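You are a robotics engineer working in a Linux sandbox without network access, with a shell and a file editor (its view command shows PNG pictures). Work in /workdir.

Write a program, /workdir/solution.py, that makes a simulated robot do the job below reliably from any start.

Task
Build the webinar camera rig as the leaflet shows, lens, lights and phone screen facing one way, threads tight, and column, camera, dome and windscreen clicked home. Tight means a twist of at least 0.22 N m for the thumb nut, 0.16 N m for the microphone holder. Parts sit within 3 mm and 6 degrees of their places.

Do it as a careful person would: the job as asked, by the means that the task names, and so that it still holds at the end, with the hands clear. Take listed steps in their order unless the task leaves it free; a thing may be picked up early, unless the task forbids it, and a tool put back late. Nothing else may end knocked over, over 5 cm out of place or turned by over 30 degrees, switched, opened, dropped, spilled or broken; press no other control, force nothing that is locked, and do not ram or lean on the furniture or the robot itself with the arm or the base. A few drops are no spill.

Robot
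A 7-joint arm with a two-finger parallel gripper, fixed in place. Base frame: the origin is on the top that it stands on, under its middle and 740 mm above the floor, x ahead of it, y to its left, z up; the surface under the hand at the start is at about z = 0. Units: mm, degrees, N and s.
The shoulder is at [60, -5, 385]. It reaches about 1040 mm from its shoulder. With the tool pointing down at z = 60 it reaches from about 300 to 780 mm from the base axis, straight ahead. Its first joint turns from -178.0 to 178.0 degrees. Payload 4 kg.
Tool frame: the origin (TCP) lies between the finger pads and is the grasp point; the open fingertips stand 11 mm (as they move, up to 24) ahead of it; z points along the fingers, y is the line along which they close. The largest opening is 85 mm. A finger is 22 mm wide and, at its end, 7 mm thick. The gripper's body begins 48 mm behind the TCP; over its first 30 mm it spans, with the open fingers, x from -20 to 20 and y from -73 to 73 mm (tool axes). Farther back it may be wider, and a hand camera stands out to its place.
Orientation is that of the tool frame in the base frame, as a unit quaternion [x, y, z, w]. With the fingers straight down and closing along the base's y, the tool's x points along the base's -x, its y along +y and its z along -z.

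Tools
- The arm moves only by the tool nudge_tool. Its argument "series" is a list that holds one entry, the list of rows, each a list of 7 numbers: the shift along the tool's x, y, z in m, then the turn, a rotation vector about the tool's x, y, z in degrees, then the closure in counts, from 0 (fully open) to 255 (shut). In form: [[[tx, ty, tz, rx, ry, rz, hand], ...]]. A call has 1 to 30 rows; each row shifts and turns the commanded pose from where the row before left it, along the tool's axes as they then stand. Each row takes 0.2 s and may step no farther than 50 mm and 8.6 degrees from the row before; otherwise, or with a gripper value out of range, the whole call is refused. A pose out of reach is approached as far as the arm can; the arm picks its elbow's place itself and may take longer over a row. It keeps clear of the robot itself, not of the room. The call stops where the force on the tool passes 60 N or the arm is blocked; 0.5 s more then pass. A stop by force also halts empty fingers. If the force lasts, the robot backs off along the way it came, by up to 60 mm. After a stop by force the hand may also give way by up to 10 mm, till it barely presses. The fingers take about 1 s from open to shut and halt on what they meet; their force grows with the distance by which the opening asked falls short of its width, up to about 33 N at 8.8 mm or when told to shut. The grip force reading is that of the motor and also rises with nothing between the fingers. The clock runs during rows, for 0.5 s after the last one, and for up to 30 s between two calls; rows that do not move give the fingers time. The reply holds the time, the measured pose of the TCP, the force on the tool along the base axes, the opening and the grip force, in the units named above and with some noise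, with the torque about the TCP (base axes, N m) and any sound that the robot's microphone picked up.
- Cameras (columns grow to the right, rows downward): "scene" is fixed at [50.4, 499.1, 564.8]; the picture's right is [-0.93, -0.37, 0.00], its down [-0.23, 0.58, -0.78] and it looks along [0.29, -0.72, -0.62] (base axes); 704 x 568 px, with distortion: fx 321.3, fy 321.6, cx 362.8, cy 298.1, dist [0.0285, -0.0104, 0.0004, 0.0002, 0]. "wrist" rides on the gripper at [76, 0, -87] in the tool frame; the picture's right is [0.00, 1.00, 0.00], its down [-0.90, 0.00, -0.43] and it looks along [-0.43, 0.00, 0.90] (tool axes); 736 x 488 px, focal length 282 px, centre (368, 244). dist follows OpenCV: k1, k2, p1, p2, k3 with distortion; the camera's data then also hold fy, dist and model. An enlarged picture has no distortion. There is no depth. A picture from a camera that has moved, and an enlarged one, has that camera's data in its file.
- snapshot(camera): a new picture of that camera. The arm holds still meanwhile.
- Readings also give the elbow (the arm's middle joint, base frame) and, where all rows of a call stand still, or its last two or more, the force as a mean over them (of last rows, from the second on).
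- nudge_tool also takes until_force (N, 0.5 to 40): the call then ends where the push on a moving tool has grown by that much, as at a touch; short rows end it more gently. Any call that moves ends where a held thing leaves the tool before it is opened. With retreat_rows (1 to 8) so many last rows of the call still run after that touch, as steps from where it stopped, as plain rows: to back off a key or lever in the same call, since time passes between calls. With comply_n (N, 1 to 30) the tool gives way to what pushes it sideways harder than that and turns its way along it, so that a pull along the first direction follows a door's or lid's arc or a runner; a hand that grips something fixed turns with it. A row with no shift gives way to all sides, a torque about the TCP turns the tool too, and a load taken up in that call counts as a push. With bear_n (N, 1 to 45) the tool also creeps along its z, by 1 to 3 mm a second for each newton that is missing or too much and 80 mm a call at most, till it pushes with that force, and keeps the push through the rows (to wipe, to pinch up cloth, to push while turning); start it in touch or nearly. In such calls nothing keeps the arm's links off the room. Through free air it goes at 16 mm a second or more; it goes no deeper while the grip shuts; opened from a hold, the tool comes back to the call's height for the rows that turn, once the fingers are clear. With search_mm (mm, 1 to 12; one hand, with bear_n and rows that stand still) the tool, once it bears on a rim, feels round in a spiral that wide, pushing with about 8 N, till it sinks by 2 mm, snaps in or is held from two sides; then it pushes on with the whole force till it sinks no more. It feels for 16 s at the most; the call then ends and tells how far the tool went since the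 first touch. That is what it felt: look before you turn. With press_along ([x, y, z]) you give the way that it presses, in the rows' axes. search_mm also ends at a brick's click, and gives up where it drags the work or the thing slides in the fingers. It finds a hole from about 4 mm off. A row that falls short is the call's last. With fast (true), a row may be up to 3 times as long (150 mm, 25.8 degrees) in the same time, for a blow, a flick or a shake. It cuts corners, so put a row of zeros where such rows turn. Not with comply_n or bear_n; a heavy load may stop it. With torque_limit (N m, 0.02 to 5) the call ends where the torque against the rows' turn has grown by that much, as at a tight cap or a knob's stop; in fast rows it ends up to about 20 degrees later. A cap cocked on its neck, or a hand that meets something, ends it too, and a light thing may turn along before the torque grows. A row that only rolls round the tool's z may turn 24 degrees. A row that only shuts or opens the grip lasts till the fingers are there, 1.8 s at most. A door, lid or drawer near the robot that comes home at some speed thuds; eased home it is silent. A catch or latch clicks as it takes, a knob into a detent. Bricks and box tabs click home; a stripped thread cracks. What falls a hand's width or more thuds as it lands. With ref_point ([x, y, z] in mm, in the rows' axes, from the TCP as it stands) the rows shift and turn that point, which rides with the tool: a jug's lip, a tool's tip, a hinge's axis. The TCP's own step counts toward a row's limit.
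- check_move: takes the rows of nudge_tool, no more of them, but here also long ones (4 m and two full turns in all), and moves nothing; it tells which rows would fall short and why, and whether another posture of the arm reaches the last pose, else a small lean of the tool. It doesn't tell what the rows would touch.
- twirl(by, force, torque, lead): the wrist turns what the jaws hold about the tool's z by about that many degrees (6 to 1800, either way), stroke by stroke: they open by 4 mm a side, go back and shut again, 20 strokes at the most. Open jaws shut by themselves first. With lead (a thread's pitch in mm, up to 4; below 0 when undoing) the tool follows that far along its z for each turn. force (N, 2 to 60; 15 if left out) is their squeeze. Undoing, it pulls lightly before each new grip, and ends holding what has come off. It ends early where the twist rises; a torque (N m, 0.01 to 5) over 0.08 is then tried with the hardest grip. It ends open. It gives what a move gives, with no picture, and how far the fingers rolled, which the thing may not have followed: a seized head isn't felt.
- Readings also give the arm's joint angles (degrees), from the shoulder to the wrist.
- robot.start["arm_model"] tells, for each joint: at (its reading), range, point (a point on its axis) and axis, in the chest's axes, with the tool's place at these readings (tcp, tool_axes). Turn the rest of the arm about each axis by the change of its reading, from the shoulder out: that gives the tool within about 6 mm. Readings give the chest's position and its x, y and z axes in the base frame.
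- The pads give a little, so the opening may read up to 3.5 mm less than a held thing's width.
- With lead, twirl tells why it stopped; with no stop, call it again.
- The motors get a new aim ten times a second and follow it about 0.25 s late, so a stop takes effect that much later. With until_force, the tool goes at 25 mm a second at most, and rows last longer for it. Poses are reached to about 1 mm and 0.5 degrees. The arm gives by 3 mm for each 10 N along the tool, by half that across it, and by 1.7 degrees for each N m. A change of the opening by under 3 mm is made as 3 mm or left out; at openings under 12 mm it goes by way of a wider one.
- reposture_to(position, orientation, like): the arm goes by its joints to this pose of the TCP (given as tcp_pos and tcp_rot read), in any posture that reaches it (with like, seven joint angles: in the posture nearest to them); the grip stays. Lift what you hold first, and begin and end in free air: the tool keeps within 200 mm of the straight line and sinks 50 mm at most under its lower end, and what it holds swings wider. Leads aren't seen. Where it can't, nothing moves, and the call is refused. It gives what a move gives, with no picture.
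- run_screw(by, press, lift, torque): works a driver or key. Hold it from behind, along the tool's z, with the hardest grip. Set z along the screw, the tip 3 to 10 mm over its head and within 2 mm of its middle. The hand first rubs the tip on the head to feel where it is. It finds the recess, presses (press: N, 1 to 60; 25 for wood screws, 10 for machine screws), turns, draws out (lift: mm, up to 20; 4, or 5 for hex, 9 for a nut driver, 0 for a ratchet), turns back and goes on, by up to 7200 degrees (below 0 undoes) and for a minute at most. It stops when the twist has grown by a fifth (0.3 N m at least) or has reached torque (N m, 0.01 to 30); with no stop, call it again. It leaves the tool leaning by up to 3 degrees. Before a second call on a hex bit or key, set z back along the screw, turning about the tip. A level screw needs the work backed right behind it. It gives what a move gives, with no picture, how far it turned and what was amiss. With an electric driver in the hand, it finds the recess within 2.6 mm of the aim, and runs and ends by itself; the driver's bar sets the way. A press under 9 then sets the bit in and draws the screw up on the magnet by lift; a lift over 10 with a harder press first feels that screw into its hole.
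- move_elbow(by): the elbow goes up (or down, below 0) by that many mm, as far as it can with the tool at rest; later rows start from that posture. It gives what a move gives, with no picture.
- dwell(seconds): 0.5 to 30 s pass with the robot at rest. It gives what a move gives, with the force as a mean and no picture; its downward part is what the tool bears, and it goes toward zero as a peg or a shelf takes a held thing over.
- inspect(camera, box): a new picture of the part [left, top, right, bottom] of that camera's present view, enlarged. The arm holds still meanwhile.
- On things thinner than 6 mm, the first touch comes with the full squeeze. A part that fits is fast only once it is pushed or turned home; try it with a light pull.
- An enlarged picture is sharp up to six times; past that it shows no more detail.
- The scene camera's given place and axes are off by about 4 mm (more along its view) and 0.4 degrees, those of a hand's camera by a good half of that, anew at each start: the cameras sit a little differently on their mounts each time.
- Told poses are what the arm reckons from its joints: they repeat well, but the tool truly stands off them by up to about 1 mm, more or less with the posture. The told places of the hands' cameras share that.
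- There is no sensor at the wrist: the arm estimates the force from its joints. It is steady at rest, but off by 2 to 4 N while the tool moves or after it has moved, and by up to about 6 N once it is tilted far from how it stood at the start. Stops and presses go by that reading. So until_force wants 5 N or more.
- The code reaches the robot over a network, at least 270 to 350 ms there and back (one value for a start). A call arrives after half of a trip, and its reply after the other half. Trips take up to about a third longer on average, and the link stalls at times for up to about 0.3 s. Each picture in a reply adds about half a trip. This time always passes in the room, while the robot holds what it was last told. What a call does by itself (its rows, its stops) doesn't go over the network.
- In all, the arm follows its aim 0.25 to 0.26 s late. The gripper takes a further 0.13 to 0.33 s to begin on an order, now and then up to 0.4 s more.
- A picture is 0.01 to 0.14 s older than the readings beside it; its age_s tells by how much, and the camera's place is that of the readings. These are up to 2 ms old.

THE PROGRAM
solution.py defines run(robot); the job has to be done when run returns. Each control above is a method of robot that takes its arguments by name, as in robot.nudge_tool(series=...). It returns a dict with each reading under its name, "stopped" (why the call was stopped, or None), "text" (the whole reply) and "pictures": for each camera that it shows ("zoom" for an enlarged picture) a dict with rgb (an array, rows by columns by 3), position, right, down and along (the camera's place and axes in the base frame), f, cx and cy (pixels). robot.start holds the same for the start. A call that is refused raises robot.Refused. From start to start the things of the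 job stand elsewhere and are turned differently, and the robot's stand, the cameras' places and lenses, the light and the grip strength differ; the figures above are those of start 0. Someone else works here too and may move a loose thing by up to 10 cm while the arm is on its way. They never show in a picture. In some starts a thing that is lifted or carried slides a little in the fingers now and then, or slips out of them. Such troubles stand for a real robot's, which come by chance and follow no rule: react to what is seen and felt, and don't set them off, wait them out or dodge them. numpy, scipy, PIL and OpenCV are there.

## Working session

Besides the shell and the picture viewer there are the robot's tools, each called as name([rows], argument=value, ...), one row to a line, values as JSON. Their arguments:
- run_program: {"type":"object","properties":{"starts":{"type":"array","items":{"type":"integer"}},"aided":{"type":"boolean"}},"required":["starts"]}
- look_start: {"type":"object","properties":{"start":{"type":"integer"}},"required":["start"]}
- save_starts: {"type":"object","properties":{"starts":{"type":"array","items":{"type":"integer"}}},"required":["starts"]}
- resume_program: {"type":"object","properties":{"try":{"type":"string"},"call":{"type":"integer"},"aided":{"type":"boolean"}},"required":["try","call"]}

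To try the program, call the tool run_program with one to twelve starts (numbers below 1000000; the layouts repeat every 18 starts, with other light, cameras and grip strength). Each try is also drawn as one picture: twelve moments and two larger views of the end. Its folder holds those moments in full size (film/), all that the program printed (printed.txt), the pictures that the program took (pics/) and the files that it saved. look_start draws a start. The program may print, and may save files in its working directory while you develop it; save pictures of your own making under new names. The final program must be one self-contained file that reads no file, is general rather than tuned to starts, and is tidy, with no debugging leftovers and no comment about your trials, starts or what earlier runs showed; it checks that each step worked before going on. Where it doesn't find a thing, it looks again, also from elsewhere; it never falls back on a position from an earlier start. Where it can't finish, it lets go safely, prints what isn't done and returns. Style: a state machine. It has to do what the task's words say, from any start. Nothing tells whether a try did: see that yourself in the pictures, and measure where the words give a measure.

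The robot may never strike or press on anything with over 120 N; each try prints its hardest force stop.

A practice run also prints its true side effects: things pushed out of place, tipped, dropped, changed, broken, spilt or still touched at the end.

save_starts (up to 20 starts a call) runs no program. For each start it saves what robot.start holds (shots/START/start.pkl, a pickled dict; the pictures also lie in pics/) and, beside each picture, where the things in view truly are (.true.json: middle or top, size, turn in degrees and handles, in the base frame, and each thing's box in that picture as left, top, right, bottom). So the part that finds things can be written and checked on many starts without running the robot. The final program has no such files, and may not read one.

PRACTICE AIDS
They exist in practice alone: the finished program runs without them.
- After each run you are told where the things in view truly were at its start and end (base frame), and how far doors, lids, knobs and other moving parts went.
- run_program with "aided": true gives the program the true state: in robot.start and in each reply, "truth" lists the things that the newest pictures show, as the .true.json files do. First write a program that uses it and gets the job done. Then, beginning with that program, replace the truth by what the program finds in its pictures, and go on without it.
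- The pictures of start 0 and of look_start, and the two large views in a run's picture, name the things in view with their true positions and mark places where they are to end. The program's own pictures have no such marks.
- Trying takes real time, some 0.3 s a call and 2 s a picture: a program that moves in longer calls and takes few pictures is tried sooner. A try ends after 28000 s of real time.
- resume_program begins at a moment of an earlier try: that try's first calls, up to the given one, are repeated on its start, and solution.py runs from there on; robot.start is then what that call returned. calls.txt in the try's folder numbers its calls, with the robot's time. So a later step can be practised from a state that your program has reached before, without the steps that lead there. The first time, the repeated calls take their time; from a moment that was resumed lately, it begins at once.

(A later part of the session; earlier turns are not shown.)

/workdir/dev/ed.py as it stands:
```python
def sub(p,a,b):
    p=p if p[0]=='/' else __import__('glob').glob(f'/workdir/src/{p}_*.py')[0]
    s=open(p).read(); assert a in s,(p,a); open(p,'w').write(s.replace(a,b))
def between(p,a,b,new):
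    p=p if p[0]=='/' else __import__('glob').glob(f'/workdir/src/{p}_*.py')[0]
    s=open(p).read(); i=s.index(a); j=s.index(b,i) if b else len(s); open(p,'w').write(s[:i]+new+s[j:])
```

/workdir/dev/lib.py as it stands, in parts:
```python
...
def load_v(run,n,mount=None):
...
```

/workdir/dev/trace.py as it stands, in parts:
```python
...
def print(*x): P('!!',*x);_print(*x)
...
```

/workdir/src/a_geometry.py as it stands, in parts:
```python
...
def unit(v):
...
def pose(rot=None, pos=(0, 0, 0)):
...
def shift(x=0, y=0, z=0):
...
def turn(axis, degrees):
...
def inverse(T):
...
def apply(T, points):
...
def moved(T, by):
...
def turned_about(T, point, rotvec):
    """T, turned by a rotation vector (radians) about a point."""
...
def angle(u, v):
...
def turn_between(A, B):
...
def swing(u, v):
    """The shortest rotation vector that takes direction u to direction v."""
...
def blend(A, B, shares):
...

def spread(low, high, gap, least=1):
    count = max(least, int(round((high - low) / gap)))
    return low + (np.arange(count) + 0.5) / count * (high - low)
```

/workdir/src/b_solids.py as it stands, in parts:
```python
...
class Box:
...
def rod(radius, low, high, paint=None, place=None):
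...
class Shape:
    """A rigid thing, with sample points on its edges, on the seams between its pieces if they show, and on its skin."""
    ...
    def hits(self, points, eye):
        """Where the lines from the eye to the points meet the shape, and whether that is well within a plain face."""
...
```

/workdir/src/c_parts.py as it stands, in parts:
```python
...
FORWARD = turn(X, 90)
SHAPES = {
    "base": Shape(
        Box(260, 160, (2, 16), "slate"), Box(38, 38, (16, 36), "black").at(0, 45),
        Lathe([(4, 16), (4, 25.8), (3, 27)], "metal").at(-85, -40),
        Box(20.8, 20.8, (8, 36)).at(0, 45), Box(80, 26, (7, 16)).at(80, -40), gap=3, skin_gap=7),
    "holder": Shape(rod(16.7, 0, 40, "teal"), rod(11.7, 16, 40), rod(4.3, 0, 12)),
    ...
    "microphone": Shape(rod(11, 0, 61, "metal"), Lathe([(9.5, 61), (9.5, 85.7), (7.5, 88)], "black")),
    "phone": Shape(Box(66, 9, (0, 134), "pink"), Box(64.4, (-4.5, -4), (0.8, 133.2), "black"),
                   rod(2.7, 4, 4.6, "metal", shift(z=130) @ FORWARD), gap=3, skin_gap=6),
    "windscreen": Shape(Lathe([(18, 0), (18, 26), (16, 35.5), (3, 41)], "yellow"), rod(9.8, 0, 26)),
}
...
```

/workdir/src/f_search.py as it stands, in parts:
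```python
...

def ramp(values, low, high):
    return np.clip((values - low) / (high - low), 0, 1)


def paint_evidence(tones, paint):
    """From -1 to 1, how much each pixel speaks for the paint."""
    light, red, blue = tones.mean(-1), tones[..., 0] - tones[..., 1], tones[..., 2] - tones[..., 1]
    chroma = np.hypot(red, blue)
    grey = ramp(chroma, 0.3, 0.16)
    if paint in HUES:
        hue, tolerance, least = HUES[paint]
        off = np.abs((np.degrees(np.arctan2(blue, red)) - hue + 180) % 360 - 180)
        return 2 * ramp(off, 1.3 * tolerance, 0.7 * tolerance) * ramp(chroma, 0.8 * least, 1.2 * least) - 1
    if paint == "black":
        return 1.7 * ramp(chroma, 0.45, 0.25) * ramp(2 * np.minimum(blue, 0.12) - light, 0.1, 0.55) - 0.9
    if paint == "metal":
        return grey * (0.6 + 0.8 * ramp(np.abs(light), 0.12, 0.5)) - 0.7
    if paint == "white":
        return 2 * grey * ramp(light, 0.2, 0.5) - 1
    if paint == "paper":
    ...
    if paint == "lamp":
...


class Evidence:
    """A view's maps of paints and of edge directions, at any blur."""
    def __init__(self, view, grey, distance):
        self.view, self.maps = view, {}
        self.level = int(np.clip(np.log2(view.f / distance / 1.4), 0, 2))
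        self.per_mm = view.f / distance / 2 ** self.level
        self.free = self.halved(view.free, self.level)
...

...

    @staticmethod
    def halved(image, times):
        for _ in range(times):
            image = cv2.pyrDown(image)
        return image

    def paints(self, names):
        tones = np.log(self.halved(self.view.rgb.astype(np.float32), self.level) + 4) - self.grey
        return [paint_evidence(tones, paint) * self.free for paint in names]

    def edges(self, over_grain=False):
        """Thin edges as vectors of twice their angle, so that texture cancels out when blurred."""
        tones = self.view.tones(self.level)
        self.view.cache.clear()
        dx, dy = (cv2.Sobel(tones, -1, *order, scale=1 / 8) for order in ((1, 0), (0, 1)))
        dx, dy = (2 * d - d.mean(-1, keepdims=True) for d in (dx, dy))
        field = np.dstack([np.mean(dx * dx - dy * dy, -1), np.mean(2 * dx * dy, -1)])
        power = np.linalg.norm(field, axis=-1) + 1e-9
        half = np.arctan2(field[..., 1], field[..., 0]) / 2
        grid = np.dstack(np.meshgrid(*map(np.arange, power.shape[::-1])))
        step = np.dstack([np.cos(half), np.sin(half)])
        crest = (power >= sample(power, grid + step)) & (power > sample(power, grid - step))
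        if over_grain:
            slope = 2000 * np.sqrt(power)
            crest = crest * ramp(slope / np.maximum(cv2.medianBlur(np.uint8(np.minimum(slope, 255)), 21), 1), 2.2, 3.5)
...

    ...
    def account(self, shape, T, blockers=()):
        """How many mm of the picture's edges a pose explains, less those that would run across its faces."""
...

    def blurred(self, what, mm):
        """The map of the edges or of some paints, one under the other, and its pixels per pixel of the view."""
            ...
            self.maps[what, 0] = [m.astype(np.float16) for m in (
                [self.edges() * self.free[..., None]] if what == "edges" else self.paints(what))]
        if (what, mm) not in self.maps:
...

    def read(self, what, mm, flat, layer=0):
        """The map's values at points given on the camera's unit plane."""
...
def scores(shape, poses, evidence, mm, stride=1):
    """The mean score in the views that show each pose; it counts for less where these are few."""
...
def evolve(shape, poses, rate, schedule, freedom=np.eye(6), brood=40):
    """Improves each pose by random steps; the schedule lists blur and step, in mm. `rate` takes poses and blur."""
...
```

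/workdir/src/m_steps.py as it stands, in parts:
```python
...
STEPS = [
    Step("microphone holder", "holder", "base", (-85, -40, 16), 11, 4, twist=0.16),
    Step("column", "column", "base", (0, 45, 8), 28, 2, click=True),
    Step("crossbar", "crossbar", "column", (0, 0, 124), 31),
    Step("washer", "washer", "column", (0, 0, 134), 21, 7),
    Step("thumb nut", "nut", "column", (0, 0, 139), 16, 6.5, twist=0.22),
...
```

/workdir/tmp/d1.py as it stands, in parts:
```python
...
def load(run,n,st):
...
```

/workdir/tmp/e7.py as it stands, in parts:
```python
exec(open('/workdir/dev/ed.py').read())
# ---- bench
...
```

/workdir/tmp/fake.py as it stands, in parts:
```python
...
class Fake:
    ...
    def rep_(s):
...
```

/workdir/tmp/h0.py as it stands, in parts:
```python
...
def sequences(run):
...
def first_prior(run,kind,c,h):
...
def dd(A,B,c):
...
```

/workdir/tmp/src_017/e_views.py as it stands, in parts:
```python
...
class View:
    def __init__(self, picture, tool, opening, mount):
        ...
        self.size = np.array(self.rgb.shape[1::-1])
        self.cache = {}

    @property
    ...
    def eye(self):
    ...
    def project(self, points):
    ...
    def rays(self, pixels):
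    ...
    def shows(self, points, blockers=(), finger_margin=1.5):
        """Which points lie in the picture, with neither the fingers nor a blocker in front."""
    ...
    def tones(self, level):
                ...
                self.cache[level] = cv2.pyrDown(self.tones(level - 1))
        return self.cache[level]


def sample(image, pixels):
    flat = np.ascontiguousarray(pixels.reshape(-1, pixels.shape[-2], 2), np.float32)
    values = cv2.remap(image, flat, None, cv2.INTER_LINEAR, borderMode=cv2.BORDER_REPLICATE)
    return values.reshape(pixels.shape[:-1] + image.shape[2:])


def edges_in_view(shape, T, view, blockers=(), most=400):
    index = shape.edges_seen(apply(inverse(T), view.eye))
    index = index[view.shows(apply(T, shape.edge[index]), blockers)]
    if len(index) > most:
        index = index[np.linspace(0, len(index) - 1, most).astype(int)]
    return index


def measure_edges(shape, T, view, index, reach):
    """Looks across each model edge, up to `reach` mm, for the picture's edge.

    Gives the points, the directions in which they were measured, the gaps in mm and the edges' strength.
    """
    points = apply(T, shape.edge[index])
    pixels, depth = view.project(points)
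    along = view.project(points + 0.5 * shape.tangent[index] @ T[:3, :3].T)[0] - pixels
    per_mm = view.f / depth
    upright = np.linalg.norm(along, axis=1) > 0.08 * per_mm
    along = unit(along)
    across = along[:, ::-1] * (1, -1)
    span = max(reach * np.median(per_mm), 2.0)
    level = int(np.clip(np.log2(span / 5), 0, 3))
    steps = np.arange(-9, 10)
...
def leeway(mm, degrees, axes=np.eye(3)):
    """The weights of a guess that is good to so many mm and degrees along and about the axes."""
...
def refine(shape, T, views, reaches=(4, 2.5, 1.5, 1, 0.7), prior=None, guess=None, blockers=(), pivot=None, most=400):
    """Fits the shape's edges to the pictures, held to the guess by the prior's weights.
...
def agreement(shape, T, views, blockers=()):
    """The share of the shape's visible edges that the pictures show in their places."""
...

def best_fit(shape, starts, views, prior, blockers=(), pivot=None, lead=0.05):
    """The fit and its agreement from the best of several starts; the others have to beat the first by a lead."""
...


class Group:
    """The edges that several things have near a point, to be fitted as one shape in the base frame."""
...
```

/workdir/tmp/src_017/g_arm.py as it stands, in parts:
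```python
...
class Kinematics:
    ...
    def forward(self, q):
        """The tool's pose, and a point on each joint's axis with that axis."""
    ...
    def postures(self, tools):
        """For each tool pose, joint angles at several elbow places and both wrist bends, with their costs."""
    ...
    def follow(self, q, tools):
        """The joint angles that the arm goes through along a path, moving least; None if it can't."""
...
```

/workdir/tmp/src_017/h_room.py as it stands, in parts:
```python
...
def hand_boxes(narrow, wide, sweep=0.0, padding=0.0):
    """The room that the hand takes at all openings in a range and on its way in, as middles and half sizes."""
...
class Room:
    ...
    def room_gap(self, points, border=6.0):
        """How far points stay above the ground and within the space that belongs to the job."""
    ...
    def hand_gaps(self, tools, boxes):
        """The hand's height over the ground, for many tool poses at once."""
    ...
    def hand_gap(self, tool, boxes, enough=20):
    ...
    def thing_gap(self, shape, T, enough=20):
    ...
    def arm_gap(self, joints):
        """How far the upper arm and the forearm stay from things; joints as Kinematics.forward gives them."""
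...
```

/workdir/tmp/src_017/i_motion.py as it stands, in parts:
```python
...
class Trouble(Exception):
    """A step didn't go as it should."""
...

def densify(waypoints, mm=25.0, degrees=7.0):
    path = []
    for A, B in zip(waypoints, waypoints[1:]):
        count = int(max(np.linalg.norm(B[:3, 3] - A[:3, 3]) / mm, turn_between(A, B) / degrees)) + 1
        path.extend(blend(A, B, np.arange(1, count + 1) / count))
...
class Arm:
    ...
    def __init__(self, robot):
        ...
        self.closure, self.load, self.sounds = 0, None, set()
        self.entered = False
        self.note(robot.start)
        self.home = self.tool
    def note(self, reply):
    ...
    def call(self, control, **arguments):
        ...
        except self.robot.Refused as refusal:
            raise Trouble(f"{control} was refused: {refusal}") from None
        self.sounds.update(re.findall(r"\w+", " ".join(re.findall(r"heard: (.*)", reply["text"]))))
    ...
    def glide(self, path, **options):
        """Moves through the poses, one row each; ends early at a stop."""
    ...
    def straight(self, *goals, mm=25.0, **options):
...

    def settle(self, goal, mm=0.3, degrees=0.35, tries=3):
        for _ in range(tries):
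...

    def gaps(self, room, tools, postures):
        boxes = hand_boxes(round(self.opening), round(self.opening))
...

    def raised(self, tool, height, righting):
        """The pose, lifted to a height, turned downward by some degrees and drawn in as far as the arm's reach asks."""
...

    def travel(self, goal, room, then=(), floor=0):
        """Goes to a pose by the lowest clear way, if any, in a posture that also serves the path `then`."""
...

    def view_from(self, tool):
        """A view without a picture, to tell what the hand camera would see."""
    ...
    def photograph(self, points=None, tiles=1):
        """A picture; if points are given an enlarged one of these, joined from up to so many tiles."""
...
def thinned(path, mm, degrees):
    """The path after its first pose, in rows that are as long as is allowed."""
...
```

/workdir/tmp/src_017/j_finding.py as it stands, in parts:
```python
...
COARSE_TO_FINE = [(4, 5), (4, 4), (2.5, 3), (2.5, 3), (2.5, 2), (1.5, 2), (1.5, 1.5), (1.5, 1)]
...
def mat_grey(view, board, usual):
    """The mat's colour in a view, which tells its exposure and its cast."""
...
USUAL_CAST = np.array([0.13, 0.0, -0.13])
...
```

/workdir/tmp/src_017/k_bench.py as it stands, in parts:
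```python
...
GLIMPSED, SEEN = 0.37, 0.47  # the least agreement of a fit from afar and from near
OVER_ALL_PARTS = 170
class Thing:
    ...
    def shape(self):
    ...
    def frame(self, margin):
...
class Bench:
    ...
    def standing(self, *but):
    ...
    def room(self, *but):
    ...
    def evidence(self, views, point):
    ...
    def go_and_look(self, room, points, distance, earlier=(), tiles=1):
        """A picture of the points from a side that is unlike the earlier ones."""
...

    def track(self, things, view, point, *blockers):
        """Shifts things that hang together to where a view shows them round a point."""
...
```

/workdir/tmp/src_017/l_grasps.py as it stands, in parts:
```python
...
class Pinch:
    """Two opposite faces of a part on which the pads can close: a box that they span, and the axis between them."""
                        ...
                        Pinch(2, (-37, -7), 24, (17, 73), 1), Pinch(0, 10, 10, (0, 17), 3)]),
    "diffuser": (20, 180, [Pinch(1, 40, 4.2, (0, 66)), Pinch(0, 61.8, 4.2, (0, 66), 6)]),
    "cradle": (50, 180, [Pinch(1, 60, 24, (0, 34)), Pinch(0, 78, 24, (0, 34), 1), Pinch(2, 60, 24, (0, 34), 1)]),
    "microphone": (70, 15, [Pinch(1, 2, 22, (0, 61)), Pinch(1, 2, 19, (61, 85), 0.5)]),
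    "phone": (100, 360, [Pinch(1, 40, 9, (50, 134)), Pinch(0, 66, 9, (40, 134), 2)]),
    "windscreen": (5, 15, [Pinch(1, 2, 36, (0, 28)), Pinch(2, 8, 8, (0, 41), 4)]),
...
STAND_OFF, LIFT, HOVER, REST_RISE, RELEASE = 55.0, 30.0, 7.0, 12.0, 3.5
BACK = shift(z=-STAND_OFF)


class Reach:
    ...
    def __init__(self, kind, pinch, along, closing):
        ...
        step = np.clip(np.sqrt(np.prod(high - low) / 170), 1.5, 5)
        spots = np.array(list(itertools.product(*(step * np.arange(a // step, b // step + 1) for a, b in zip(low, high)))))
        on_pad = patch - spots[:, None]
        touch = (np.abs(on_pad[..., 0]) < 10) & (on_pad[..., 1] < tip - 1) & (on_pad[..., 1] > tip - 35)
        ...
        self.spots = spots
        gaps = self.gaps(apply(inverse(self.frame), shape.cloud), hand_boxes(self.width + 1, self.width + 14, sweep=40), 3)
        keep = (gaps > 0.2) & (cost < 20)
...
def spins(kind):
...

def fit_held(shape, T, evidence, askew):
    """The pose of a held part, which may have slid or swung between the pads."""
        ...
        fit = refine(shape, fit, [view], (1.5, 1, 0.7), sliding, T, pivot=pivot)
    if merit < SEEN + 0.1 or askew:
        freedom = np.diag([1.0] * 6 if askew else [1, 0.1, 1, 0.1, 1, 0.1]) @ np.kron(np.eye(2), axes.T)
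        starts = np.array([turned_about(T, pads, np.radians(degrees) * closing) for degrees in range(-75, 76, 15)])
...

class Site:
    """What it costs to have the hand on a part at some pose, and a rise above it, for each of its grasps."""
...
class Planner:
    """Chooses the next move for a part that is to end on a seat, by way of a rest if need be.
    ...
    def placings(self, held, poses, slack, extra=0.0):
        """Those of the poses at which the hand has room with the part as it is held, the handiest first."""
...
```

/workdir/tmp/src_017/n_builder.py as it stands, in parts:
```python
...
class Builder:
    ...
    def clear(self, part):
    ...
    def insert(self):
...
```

View /workdir/tmp/a.jpg

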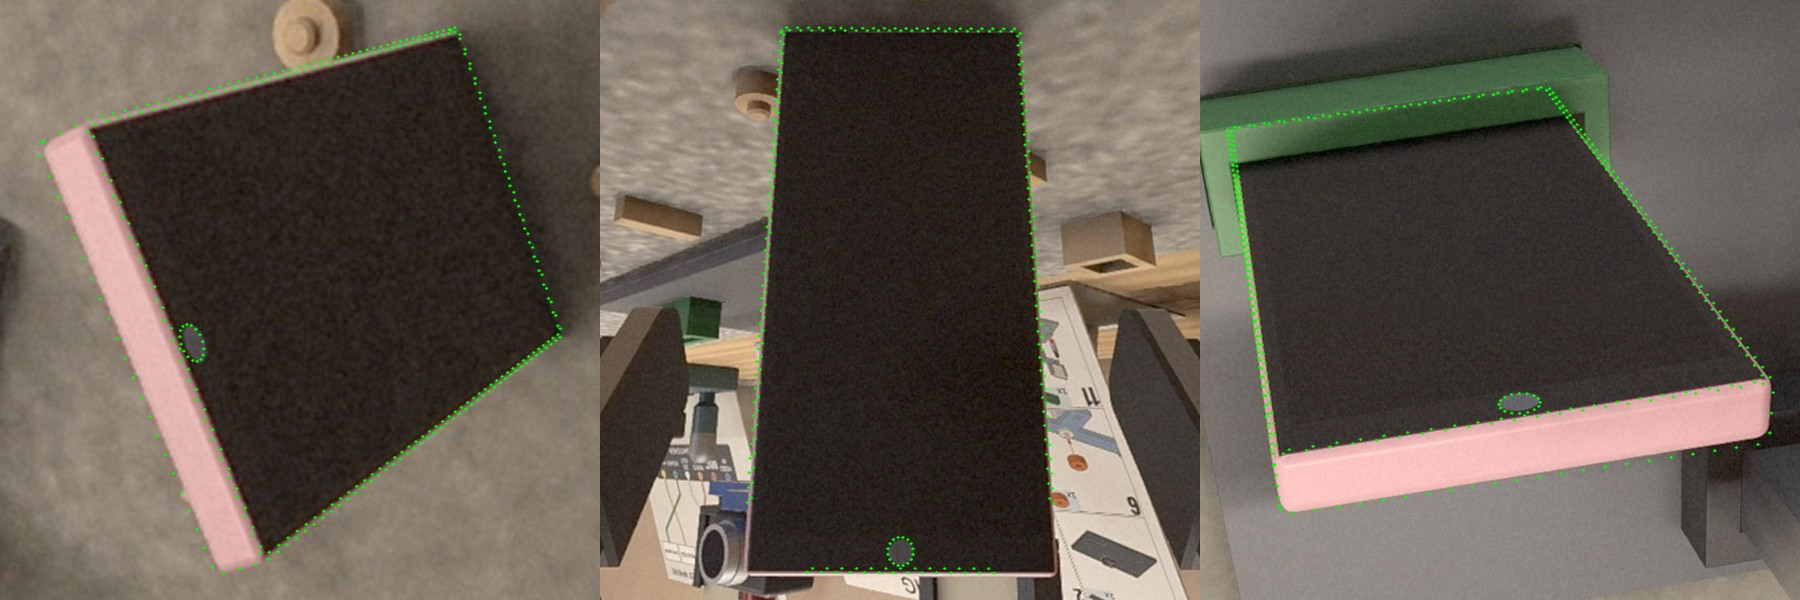

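```bash
cd /workdir && python3 - <<'E'
exec(open('/workdir/dev/ed.py').read())
between('c','''    "phone": Shape(''','''    "windscreen"''','''    "phone": Shape(Box(65.6, 8.8, (0, 134), "pink"), Box(64.2, (-4.4, -4), (1, 133), "black"),
                   rod(2.6, 4, 4.5, "metal", shift(z=130) @ FORWARD), gap=3, skin_gap=6),
''')
between('f','''    def edges(self, over_grain=False):''','''    def blurred(self''','')
sub('f','''[self.edges() * self.free[..., None]]''','''[self.view.edges(self.level) * self.free[..., None]]''')
sub('f','''        self.level = int(np.clip(np.log2(view.f / distance / 1.4), 0, 2))
''','''        self.level = view.level_for(distance)
''')
sub('e','''        self.cache = {}
''','''        self.cache, self.known_crests = {}, {}
''')
sub('e','''        return self.cache[level]

''','''        return self.cache[level]

    def level_for(self, distance):
        return int(np.clip(np.log2(self.f / distance / 1.4), 0, 2))

    def edges(self, level, over_grain=False):
        """Thin edges as vectors of twice their angle, so that texture cancels out when blurred."""
        tones = self.tones(level)
        self.cache.clear()
        dx, dy = (cv2.Sobel(tones, -1, *order, scale=1 / 8) for order in ((1, 0), (0, 1)))
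        dx, dy = (2 * d - d.mean(-1, keepdims=True) for d in (dx, dy))
        field = np.dstack([np.mean(dx * dx - dy * dy, -1), np.mean(2 * dx * dy, -1)])
        power = np.linalg.norm(field, axis=-1) + 1e-9
        half = np.arctan2(field[..., 1], field[..., 0]) / 2
        grid = np.dstack(np.meshgrid(*map(np.arange, power.shape[::-1])))
        step = np.dstack([np.cos(half), np.sin(half)])
        crest = (power >= sample(power, grid + step)) & (power > sample(power, grid - step))
        if over_grain:
            slope = 2000 * np.sqrt(power)
            crest = crest * ramp(slope / np.maximum(cv2.medianBlur(np.uint8(np.minimum(slope, 255)), 21), 1), 2.2, 3.5)
        return -field * (crest / (power + 0.028 ** 2))[..., None]

    def crests(self, level):
        """The pixels that lie on edges, and the vectors of these."""
        if level not in self.known_crests:
            field = self.edges(level, over_grain=True)
            rows, columns = np.nonzero(np.linalg.norm(field, axis=-1) > 0.12)
            self.known_crests[level] = np.column_stack([columns, rows]) * 2.0 ** level, field[rows, columns]
        return self.known_crests[level]

''')
between('f','''def ramp(''','''def paint_evidence''','')
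sub('a','''def spread(''','''def ramp(values, low, high):
    return np.clip((values - low) / (high - low), 0, 1)


def spread(''')
between('e','''def best_fit(''','''class Group''','''def account(shape, T, view, level, blockers=()):
    """In mm: the picture's edges that a pose explains less those that would cross its faces, and its own edges."""
    index = edges_in_view(shape, T, view, blockers, 2000)
    if len(index) < 6:
        return 0.0, 0.0
    runs = shape.edge[index, None] + shape.tangent[index, None] * spread(-0.5, 0.5, 1 / 7)[:, None] * shape.gap
    runs, depth = view.project(apply(T, runs))
    (pixels, field), per_mm = view.crests(level), view.f / np.median(depth)
    near = np.all((pixels > runs.min((0, 1)) - per_mm) & (pixels < runs.max((0, 1)) + per_mm), 1)
    pixels, field, ways = pixels[near], field[near], runs[:, -1] - runs[:, 0]
    gap, nearest = KDTree(runs.reshape(-1, 2)).query(pixels)
    gap, (dx, dy) = gap / per_mm, unit(ways)[nearest // 7].T
    explained = np.maximum(field[:, 0] * (dx * dx - dy * dy) + field[:, 1] * 2 * dx * dy, 0) * ramp(gap, 1.0, 0.4)
    back = inverse(T)
    places, on_face = shape.hits(apply(back, view.eye + 2 * depth.max() * view.rays(pixels)), apply(back, view.eye))
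    on_face[on_face] = view.shows(apply(T, places[on_face]), blockers)
    crossing = np.sum(field ** 2, 1) * on_face * ramp(gap, 0.7, 1.3)
    return (explained.sum() - crossing.sum()) * 2 ** level / per_mm, np.linalg.norm(ways, axis=1).sum() * 7 / 6 / per_mm


def best_fit(shape, expected, starts, views, prior, lead, blockers=(), pivot=None):
    """The expected pose, unless a fit from one of the starts explains the pictures better by a lead."""
    reaches = (5, 2.5, 1.5, 1) if shape.radius > 60 else (3.5, 2.5, 1.5, 1)
    fits = [expected] + [refine(shape, T, views, reaches, prior, None, blockers, pivot, 150) for T in starts]
    levels = [view.level_for(np.linalg.norm(view.eye - apply(expected, shape.middle))) for view in views]
    merits, lengths = np.sum([[account(shape, T, *seen, blockers) for T in fits] for seen in zip(views, levels)], 0).T
    best = merits.argmax()
    rival = refine(shape, fits[best], views, (1, 0.7), prior, None, blockers, pivot)
    before, after = (agreement(shape, T, views, blockers) for T in (expected, rival))
    gain = (merits[best] - merits[0]) / (lengths[0] + 10)
    return (rival, after) if best and gain + min(after - before, 0) * 4 > lead else (expected, before)


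''')
between('l','''def fit_held(''','''class Site''','''def fit_held(shape, T, evidence, lead):
    """The pose of a held part, and whether it has slid or swung between the pads since it was at T."""
    view, axes = evidence.view, evidence.view.tool[:3, :3]
    pads, closing = apply(view.tool, 10 * Z), axes[:, 1]
    down = unit(closing * closing[2] - Z + 0.05 * axes[:, 2])
    pivot, free = apply(inverse(T), pads), leeway([2, 0.4, 2], [1.5, 5, 1.5], axes)
    stayed = refine(shape, T, [view], (1.5, 1, 0.7), leeway([0.5, 0.4, 0.5], 1, axes), pivot=pivot)
    starts = [moved(T, mm * down) for mm in (0, 3.5, 7, 11, 16, -3.5)]
    starts += [turned_about(T, pads, np.radians(degrees) * closing) for degrees in (6, -6, 14, -14)]
    fit, merit = best_fit(shape, stayed, starts, [view], free, lead, pivot=pivot)
    if merit < SEEN + 0.1:
        freedom = np.diag([1, 0.3, 1, 0.3, 1, 0.3]) @ np.kron(np.eye(2), axes.T)
        starts = np.array([turned_about(T, pads, np.radians(degrees) * closing) for degrees in range(-75, 76, 15)])
        starts = evolve(shape, starts, lambda tried, blur: scores(shape, tried, [evidence], blur), COARSE_TO_FINE, freedom)[0]
        fit = best_fit(shape, fit, starts, [view], free, SURE_LEAD, pivot=pivot)[0]
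    slid = fit is not stayed
    if shape.round:
        fit = pose(turned_about(T, T[:3, 3], swing(T[:3, 2], fit[:3, 2]))[:3, :3], fit[:3, 3])
    return fit, slid


''')
sub('l','''BACK = shift(z=-STAND_OFF)
''','''BACK = shift(z=-STAND_OFF)
SURE_LEAD, SLIGHT_LEAD = 0.25, 0.06  # by how much a surprising fit has to beat the expected one
''')
E
cat > tmp/h2.py <<'E'
exec(open('/workdir/tmp/h0.py').read())
n=0
for r in sys.argv[1].split(','):
  for run,kind,c,hs in sequences('017_'+r):
    if kind in('diffuser',): continue
    held=first_prior(run,kind,c,hs[0]);sh=SHAPES[kind]
    for h in hs[:4]:
        v,it=load_v(run,h);T=v.tool@held;e=Evidence(v,mat_grey(v,np.eye(4),USUAL_CAST),np.linalg.norm(v.eye-apply(T,sh.middle)))
        t=time.process_time();F,slid=fit_held(sh,T,e,SURE_LEAD);t=time.process_time()-t;n+=1
        d=dd(held,inverse(v.tool)@F,sh.middle);a=agreement(sh,F,[v])
        if slid or a<.57 or np.linalg.norm(d[:3])>2 or np.linalg.norm(d[3:])>3: print(r,kind,h,'SLID' if slid else '',f'agr {a:.2f}',d.round(1),f'{t:.1f}s')
        if slid: held=inverse(v.tool)@F
print(n)
E
(OMP_NUM_THREADS=1 timeout 560 python3 tmp/h2.py 36,37,38 > tmp/o1.txt 2>&1 & OMP_NUM_THREADS=1 timeout 560 python3 tmp/h2.py 39,40,41 > tmp/o2.txt 2>&1; wait); cat tmp/o1.txt tmp/o2.txt | sed -E 's/ +/ /g' | cut -c1-110
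```

```text
36 light 78 SLID agr 0.74 [ 0.7 0. 0.7 -0.2 -4.9 -0.1] 0.2s
36 light 79 SLID agr 0.74 [-5.5 -0. 2.6 0.2 -0.1 0. ] 0.3s
37 crossbar 21 SLID agr 0.91 [-1.4 0. 0.3 0.1 0.1 0.3] 0.4s
37 crossbar 27 SLID agr 0.89 [ 0.9 0.1 -0.9 0.5 -0. 0.2] 0.5s
37 dome 60 agr 0.49 [-0.7 0. -0.4 0. -0.7 -0.1] 0.3s
37 dome 61 agr 0.47 [-0.7 0.2 -0.2 0. -1.9 1.3] 0.2s
37 light 87 SLID agr 0.87 [ 2.6 0.1 3.9 0.1 -1.1 0.1] 0.2s
37 light 108 SLID agr 0.76 [-0.7 0. -2.6 -1.6 0.4 0.7] 0.3s
38 washer 35 SLID agr 0.68 [-0.3 0.1 -2.7 -0.6 -0.2 -0. ] 0.1s
38 dome 59 agr 0.57 [ 0.2 0.1 0.1 0.4 0. -0.5] 0.2s
38 dome 65 agr 0.46 [-0.4 0. -0.4 0. 0.5 -0.6] 0.2s
38 light 72 SLID agr 0.81 [-1. 0.1 -0.5 -0.4 -0.4 0.4] 0.2s
139
39 light 75 agr 0.53 [ 0.5 -0.6 0.7 -0.1 0.5 -0.1] 0.5s
40 crossbar 22 SLID agr 0.90 [-1. 0. 0.8 -0.7 0.1 0.4] 0.4s
40 camera 46 agr 0.53 [ 0.2 -0.1 0.4 0.2 1.9 0.5] 0.5s
40 cradle 168 SLID agr 0.89 [ 0.1 0. 1.1 0.1 -0.2 -0.1] 0.2s
40 phone 182 SLID agr 0.45 [-2.9 0.8 -0.2 -2.7 -3.6 -0.6] 0.4s
40 phone 183 agr 0.45 [ 0.1 0.1 0. -0. 0.1 -0. ] 0.3s
40 phone 184 agr 0.45 [ 0.1 0.5 -0.3 -0.1 0.6 -0.2] 0.3s
40 phone 185 agr 0.41 [ 0.2 0.6 -0. -0.2 0.1 -0.3] 0.3s
41 light 5 SLID agr 0.81 [ 3.3 0.1 11.3 -0.1 11.4 -0.1] 0.6s
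41 holder 16 SLID agr 0.82 [ 0.7 0. -3.8 -0.2 -0.1 0. ] 0.1s
41 column 31 SLID agr 0.67 [-3.9 0.3 15.4 0.3 5.2 -0.6] 0.6s
131
```

```bash
cd /workdir && python3 - <<'E'
exec(open('/workdir/dev/ed.py').read())
sub('l','def fit_held(shape, T, evidence, lead):','def fit_held(shape, T, evidence, lead, askew=False):')
sub('l','''    if merit < SEEN + 0.1:
        freedom = np.diag([1, 0.3, 1, 0.3, 1, 0.3])''','''    if merit < SEEN + 0.1 or askew:
        freedom = np.diag([1.0] * 6 if askew else [1, 0.1, 1, 0.1, 1, 0.1])''')
sub('l','''[Pinch(1, 40, 4.2, (0, 66)), Pinch(0, 61.8, 4.2, (0, 66), 6)]''','''[Pinch(0, 61.8, 4.2, (0, 66)), Pinch(1, 40, 4.2, (0, 66), 8)]''')
sub('l','''[Pinch(1, 40, 9, (50, 134)), Pinch(0, 66, 9, (40, 134), 2)]''','''[Pinch(0, 66, 9, (30, 134)), Pinch(1, 40, 9, (50, 134), 8)]''')
sub('l','''        spots = np.array(list(itertools.product(*(step * np.arange(a // step, b // step + 1) for a, b in zip(low, high)))))
''','''        cloud = apply(inverse(self.frame), shape.cloud)
        deepest = np.array([0, cloud[:, 2].max() - tip - 1.25])  # the grid includes the grasp that just clears the ground
        ranges = [step * np.arange(a // step, b // step + 1) for a, b in zip(low - deepest, high - deepest)]
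        spots = deepest + np.array(list(itertools.product(*ranges)))
''')
sub('l','''self.gaps(apply(inverse(self.frame), shape.cloud), hand_boxes''','''self.gaps(cloud, hand_boxes''')
between('k','''    def track(self''','''    def settle(self''','''    @staticmethod
    def track(things, view, point, *blockers):
        """The small shift with which a view shows things that hang together round a point."""
        group = Group([(t.shape, t.pose) for t in things], point, 60)
        return refine(group, np.eye(4), [view], (2.5, 1.5, 1, 0.7), leeway([1, 1, 0.3], [0.1, 0.1, 0.4]), blockers=blockers)

    def look_at_seat(self, thing, seat, depth):
        """Fits a part that should be on its seat, or stuck on the way there; tells whether it is to be seen there."""
        shape, others, prior, foot = thing.shape, self.standing(thing), leeway([1.5, 1.5, 3], 3), np.zeros(3)
        views = [self.arm.photograph(thing.frame(12), tiles=2)]
        starts = [thing.pose] + [moved(seat, h * Z) for h in np.arange(4, depth + 3, 4)]
        if shape.radius > 60:
            starts += [seat @ turn(axis, degrees) for axis in (X, Y) for degrees in (3.5, -3.5)]
        for _ in range(2):
            views.append(self.go_and_look(self.room(), thing.frame(14), 170 + shape.radius, views, tiles=2))
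            seated = refine(shape, seat, views, (2.5, 1.5, 1, 0.7), prior, blockers=others, pivot=foot)
            T, merit = best_fit(shape, seated, starts, views, prior, SLIGHT_LEAD, others, foot)
            thing.merit = merit
            if merit > SEEN:
                thing.pose, thing.views = T, views
                return True
        return False

''')
E
cat tmp/d1.py; cat tmp/fake.py; ls runs/017_start40/state*
```

```text
exec(open('/workdir/tmp/fake.py').read())
def load(run,n,st):
    f=Fake(n);arm=Arm(f);b=Bench(arm);things=[b.base,b.leaflet]+b.parts
    b.board,b.cast,e,L,rig,arm.closure=pickle.load(open(f'/workdir/runs/{run}/state{st}.pkl','rb'))
    for t,l in zip(things,L): t.pose,t.clicked,t.racked=l
    return f,arm,b
if __name__=='__main__':
  for run,n,st,v,kind in (('015_3',3,150,32,'column'),('015_14',14,353,75,'light')):
    f,arm,b=load(run.replace('_','_start'),n,st)
    V,items=load_v(run,v)
    th=[t for t in b.parts if t.kind==kind]
    if kind=='column': th[0].pose=items[0][1];th=th[0]
    else: th=[t for t in th if t.pose[2,3]<100][0]
    Q,c=arm.kin.postures(V.tool[None]);print(np.c_[Q[0],c[0]])
    f.q=Q[0][c[0].argmin()];f.o=V.opening;arm.note(f.rep_())
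    room=b.room();print('gap now',arm.gaps(room,arm.tool[None],arm.q[None]))
    cands=list(itertools.islice(choose_vantage(arm,room,th.frame(22),190+th.shape.radius,[V.eye] if kind=='column' else []),30));print(len(cands))
    for T in cands[:8]:
        q=f.q.copy();t0=time.time();r=arm.travel(T,room);print(r,T[:3,3],angle(T[:3,2],-Z),time.time()-t0,len(arm.ends(T,())));f.q=q;arm.note(f.rep_())
# dry run of motion planning with a kinematic stand-in
exec(open('/workdir/dev/lib.py').read())
class Fake:
    class Refused(Exception):pass
    def __init__(s,n):
        s.start=pickle.load(open(f'/workdir/shots/{n}/start.pkl','rb'));s.start['truth']=json.load(open(f'/workdir/shots/{n}/pics/000_scene.true.json'))['things']
        s.K=Kinematics(s.start);s.q=np.array(s.start['joint angles']);s.t=0;s.o=85;s.rep=0
    def rep_(s):
        T=s.K.forward(s.q)[0];return {'tcp_pos':T[:3,3],'tcp_rot':Rotation.from_matrix(T[:3,:3]).as_quat(),'joint angles':s.q.round(),'opening':s.o,'ft_force':[0,0,0],'stopped':None,'time_s':round(s.t,1),'text':''}
    def nudge_tool(s,series,**k):
        T=s.K.forward(s.q)[0];P=[]
        for r in series[0]:
            assert np.linalg.norm(r[:3])<=.05 and np.linalg.norm(r[3:6])<=8.6
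            T=T@pose(Rotation.from_rotvec(r[3:6],degrees=True).as_matrix(),np.array(r[:3])*1000);P.append(T)
        s.q=s.K.follow(s.q,P)[-1];s.t+=.2*len(P)+.8;s.o=85*(1-r[6]/255);return s.rep_()
    def reposture_to(s,position,orientation,like):
        s.t+=np.abs(s.q-like).max()/20+.8;s.q=np.array(like);s.rep+=1;return s.rep_()
    def inspect(s,camera,box):
        p=dict(s.start['pictures']['wrist']);z=736/(box[2]-box[0]);e=s.K.forward(s.q)[0]@EYE;p.update(f=282*z,cx=(368-box[0])*z,cy=(244-box[1])*z,position=e[:3,3],right=e[:3,0],down=e[:3,1],along=e[:3,2]);s.t+=.5
        return {'pictures':{'zoom':p}}
    def snapshot(s,camera):
        s.t+=.5;return {'pictures':{camera:s.start['pictures'][camera]}}
runs/017_start40/state122.pkl
runs/017_start40/state150.pkl
runs/017_start40/state175.pkl
runs/017_start40/state219.pkl
runs/017_start40/state249.pkl
runs/017_start40/state28.pkl
runs/017_start40/state283.pkl
runs/017_start40/state309.pkl
runs/017_start40/state536.pkl
runs/017_start40/state557.pkl
runs/017_start40/state580.pkl
runs/017_start40/state785.pkl
runs/017_start40/state81.pkl
runs/017_start40/state815.pkl
```

```bash
cd /workdir && ls shots | tr '\n' ' '; ls runs/017_start40/*cradle.jpg | sed 's/.*\///' | head -14 | tr '\n' ' '; cat > tmp/d2.py <<'E'
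__name__='x';exec(open('/workdir/tmp/d1.py').read())
f,arm,b=load('017_start40',4,580)
V,items=load_v('017_40',int(sys.argv[1]))
Q,c=arm.kin.postures(V.tool[None]);f.q=Q[0][c[0].argmin()];f.o=V.opening;arm.note(f.rep_())
part=[t for t in b.parts if t.kind=='cradle'][0];part.pose=None;held=inverse(V.tool)@items[0][1];arm.load=(part.shape,held)
step=STEPS[11];seat=b.base.pose@step.place
pl=Planner(arm,b,part,step,seat,[]);room=b.room()
print(arm.q,V.opening)
poses=moved(seat,3*Z)@spins('cradle')
print([ (room.hand_gap(T@inverse(held),hand_boxes(78,85,sweep=55),20)) for T in poses])
for T in pl.placings(held,poses,3.5):
    T=moved(T,-3*Z);tool=T@inverse(held);goal=moved(tool,(step.depth+HOVER+6)*Z)
    ends=arm.ends(goal,[tool,tool@BACK]);print('ends',ends,[arm.gaps(room,goal[None],[e]) for e in ends],arm.gaps(room,arm.tool[None],[arm.q]))
    old=arm.is_clear
    def ic(room,tools,post):
        r=old(room,tools,post);print(r,tools[:,2,3].max().round(),arm.gaps(room,tools,post).round().astype(int));return r
    arm.is_clear=ic
    print(arm.travel(goal,room,[tool,tool@BACK]));break
E
OMP_NUM_THREADS=1 timeout 200 python3 tmp/d2.py 128 2>&1 | head -24
```

```text
0 1 10 11 12 13 14 15 16 17 2 3 4 5 6 7 8 9 v119_exam_cradle.jpg v120_exam_cradle.jpg v121_conf_cradle.jpg v122_held_cradle.jpg v123_held_cradle.jpg v124_exam_cradle.jpg v125_exam_cradle.jpg v126_conf_cradle.jpg v127_held_cradle.jpg v128_held_cradle.jpg v129_held_cradle.jpg v130_exam_cradle.jpg v131_exam_cradle.jpg v132_conf_cradle.jpg [ 16.  71.   0.  55.  -8.  83. -13.] 78.0
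[np.float64(8.794479208540679), np.float64(-38.72609809543678)]
ends [array([ 38.79,  67.16,   0.03,  64.13, -18.5 ,  73.49, -29.52]), array([ 31.64,  68.58, -16.09,  63.68,  -3.72,  71.72, -38.8 ]), array([ 46.12,  67.64,  16.21,  64.6 , -32.55,  77.42, -21.07])] [array([13.]), array([13.]), array([13.])] [20.]
False 72.0 [20 20 18 18 18 18 18 18 16 12 12 12 13 13 13 13 13]
False 110.0 [20 20 20 20 20 20 20 20 20 20 20 20 20 20 17  8  1  9 13]
False 150.0 [20 20 20 20 20 20 20 20 20 20 20 20 20 20 20 12  6  2  0 -3  0  9 13]
False 190.0 [20 20 20 20 20 20 20 20 20 20 20 20 20 20 20 15  8  0  3  4  4 -2  1  7 13]
False 230.0 [20 20 20 20 20 20 20 20 20 20 20 20 20 20 20 20 20 20 13 10 11 12 11  4  4 -3  0  8 13]
False 270.0 [20 20 20 20 20 20 20 20 20 20 20 20 20 20 20 20 20 20 20 20 20 20 20 20 12  5  4 -3  0  7 13]
False 310.0 [20 20 20 20 20 20 20 20 20 20 20 20 20 20 20 20 20 20 20 20 20 20 20 20 20 20 20 18 12  4  4 -2  1  7 13]
False 72.0 [20 20 18 18 18 18 18 18 16 13 13 13 12 13 13 13 13]
False 110.0 [20 20 20 20 20 20 20 20 20 20 20 20 20 20 17  8  1  9 13]
False 150.0 [20 20 20 20 20 20 20 20 20 20 20 20 20 20 20 12  6  1  0 -3  0  9 13]
False 190.0 [20 20 20 20 20 20 20 20 20 20 20 20 20 20 20 15  8  0  3  4  4 -2  1  7 13]
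False 230.0 [20 20 20 20 20 20 20 20 20 20 20 20 20 20 20 20 20 20 13 10 11 12 11  4  4 -3  0  8 13]
False 270.0 [20 20 20 20 20 20 20 20 20 20 20 20 20 20 20 20 20 20 20 20 20 20 20 20 12  5  4 -3  0  7 13]
False 310.0 [20 20 20 20 20 20 20 20 20 20 20 20 20 20 20 20 20 20 20 20 20 20 20 20 20 20 20 18 12  4  4 -2  1  7 13]
False 72.0 [20 20 18 18 18 18 18 18 15 13 13 13 13 13 13 13 13]
False 110.0 [20 20 20 20 20 20 20 20 20 20 20 20 20 20 17  8  1  9 13]
False 150.0 [20 20 20 20 20 20 20 20 20 20 20 20 20 20 20 13  6  2  0 -3  0  9 13]
False 190.0 [20 20 20 20 20 20 20 20 20 20 20 20 20 20 20 15  8  0  3  4  4 -2  1  7 13]
False 230.0 [20 20 20 20 20 20 20 20 20 20 20 20 20 20 20 20 20 20 13 10 11 12 11  4  4 -3  0  8 13]
False 270.0 [20 20 20 20 20 20 20 20 20 20 20 20 20 20 20 20 20 20 20 20 20 20 20 20 12  5  4 -3  0  7 13]
False 310.0 [20 20 20 20 20 20 20 20 20 20 20 20 20 20 20 20 20 20 20 20 20 20 20 20 20 20 20 18 12  4  4 -2  1  7 13]
```

```bash
cd /workdir && python3 - <<'E'
exec(open('/workdir/dev/ed.py').read())
between('i','''    def gaps(self, room, tools, postures):''','''    def raised(self''','''    def gaps(self, room, tools, postures=None):
        """How far the hand, its load and, if its postures are given, the arm stay from everything."""
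        boxes = hand_boxes(round(self.opening), round(self.opening))
        gaps = room.hand_gaps(tools, boxes)
        for k, tool in enumerate(tools):
            gaps[k] = min(gaps[k], room.hand_gap(tool, boxes))
            if postures is not None:
                gaps[k] = min(gaps[k], room.arm_gap(self.kin.forward(postures[k])[1]))
            if self.load:
                shape, T = self.load[0], tool @ self.load[1]
                gaps[k] = min(gaps[k], room.thing_gap(shape, T), room.room_gap(apply(T, shape.cloud[::3])))
        return gaps

    def width(self, room, tools, postures):
        """The least gap on a path, but for its ends, where it is enough that the gap widens."""
        def narrowest():
            steps = np.linalg.norm(np.diff(tools[:, :2, 3], axis=0), axis=1) + 2 * turn_between(tools[1:], tools[:-1])
            way = np.r_[0, np.cumsum(steps)]
            needed = np.minimum(min(gaps[0], 3) - 1 + 0.12 * way, min(gaps[-1], 3) - 1 + 0.12 * (way[-1] - way))
            return gaps[gaps < needed].min(initial=WIDE_WAY)

        gaps = self.gaps(room, tools, postures)
        tight = np.flatnonzero(gaps[1:] + gaps[:-1] < 27)
        if len(tight) and narrowest() > NARROW_WAY:
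            finer = np.concatenate([blend(tools[k], tools[k + 1], (0.25, 0.5, 0.75)) for k in tight])
            places = np.repeat(tight + 1, 3)
            tools, gaps = np.insert(tools, places, finer, 0), np.insert(gaps, places, self.gaps(room, finer))
        return narrowest()

    def gate(self, tool, room):
        """The pose, drawn back along the fingers as far as it takes for the way up to be free."""
        for back in (0, 40, 80, 120):
            gaps = self.gaps(room, pose(None, np.arange(0, 230, 15)[:, None] * Z) @ tool @ shift(z=-back))
            if gaps.min() > min(gaps[0] - 2, 12):
                return tool @ shift(z=-back) if back else tool
        return tool

''')
between('i','''    def travel(self, goal''','''    def view_from(self''','''    def ways(self, goal, room, then, floor):
        """Ways to a pose, the simpler and lower ones first: the tool's poses, the postures, and how to go."""
        ends, gates = self.ends(goal, then), [(self.gate(self.tool, room), self.gate(goal, room))]
        if gates[0][0] is not self.tool or gates[0][1] is not goal:
            gates.append((self.tool, goal))
        lowest = max(min(self.tool[2, 3], goal[2, 3]), floor)
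        heights = [lowest] + [h for h in range(70, 480, 40) if h > lowest + 15]
        tilt = max(angle(T[:3, 2], -Z) for T in (self.tool, goal))
        rightings = [degrees for degrees in (0, 30, 70) if degrees < tilt + 15]
        for by, righting, q_end, (first, last), height in itertools.product(
                (self.way_by_rows, self.way_by_joints), rightings, ends, gates, heights):
            up, down = [self.tool, first, self.raised(first, height, righting)], [self.raised(last, height, righting), last, goal]
            if way := by(up, down, q_end, then):
                yield way

    def travel(self, goal, room, then=(), floor=0):
        """Goes to a pose, in a posture that also serves the path `then`: by the first wide way, else by the widest."""
        widest, go = NARROW_WAY, None
        for tools, postures, going in self.ways(goal, room, then, floor):
            width = self.width(room, tools, postures)
            if width > widest + (go is not None):
                widest, go = width, going
            if widest > WIDE_WAY - 1:
                break
        if go is None or not go():
            return False
        self.wary = bool(self.reply["stopped"]) or np.linalg.norm(goal[:3, 3] - self.tool[:3, 3]) > 6
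        if self.wary:
            raise Trouble(f"the arm fell short on its way ({self.reply['stopped']})")
        return True

    def withdraw(self, room):
        """Goes back to where the arm began, high over everything."""
        for _ in range(3):
            if self.travel(self.home, room, floor=OVER_ALL_PARTS):
                break
            self.straight(self.raised(self.tool @ shift(z=-15), self.tool[2, 3] + 40, 15), until_force=8)

    def caution(self):
        """After a knock the next way is gone by feel."""
        return {"until_force": 14} if self.wary else {}

    def way_by_rows(self, up, down, q_end, then):
        path = densify([*up, *self.crossing(up[-1], down[0], q_end), *down[1:]])
        path = np.concatenate([up[:1], path])
        postures = self.kin.follow(self.q, [*path, *then])
        if postures is None or np.abs(postures[:, 2]).max() > max(abs(self.q[2]), abs(q_end[2])) + 35:
            return None
        bend = np.abs(postures[:, 5])
        if bend.min() < min(10, bend[0] - 1, bend[-1] - 1):
            return None

        def go():
            return self.glide([*thinned(path, *((35, 7) if self.load else (48, 8.4))), down[-1], down[-1]], **self.caution())

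        return path, postures, go

    def way_by_joints(self, up, down, q_end, then):
        out, into = (np.concatenate([stretch[:1], densify(stretch)]) for stretch in (up, down))
        rising, falling = self.kin.follow(self.q, out), self.kin.follow(q_end, into[::-1])
        if rising is None or falling is None:
            return None
        between = np.linspace(rising[-1], falling[-1], int(np.abs(falling[-1] - rising[-1]).max() / 4) + 2)
        tools = np.array([self.kin.forward(q)[0] for q in between])
        if tools[:, 2, 3].min() < min(up[-1][2, 3], down[0][2, 3]) - 40:
            return None

        def go():
            if np.allclose(up[-1], self.tool) or not self.straight(*up[1:], mm=35, **self.caution())["stopped"]:
                try:
                    self.call("reposture_to", position=down[0][:3, 3].tolist(), like=falling[-1].tolist(),
                              orientation=Rotation.from_matrix(down[0][:3, :3]).as_quat().tolist())
                except Refusal:
                    return False
            return self.reply["stopped"] or self.straight(*down[1:], down[-1], down[-1], mm=35, **self.caution())

        return np.concatenate([out, tools, into]), np.concatenate([rising, between, falling[::-1]]), go

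''')
sub('i','''def densify(waypoints, mm=25.0, degrees=7.0):
    path = []
    for A, B in zip(waypoints, waypoints[1:]):
''','''class Refusal(Trouble):
    """The robot refused a call."""


WIDE_WAY, NARROW_WAY = 15.0, 7.0  # the gap that a way should keep, and that it must


def densify(waypoints, mm=25.0, degrees=7.0):
    path = []
    for A, B in zip(waypoints, waypoints[1:]):
''')
sub('i','raise Trouble(f"{control} was refused','raise Refusal(f"{control} was refused')
sub('i','''        self.entered = False
        self.note(robot.start)''','''        self.entered = self.wary = False
        self.note(robot.start)''')
E
cat >> tmp/d2.py <<'E'
E
sed -i 's/    old=arm.is_clear/    old=arm.width/; s/arm.is_clear=ic/arm.width=ic/' tmp/d2.py; OMP_NUM_THREADS=1 timeout 200 python3 tmp/d2.py 128 2>&1 | tail -n +4 | head -14
```

```text
15.0 141.0 [20 20 20 20 20 20 20 20 20 20 20 20 20 20 20 20 20 19 19 13]
True
```

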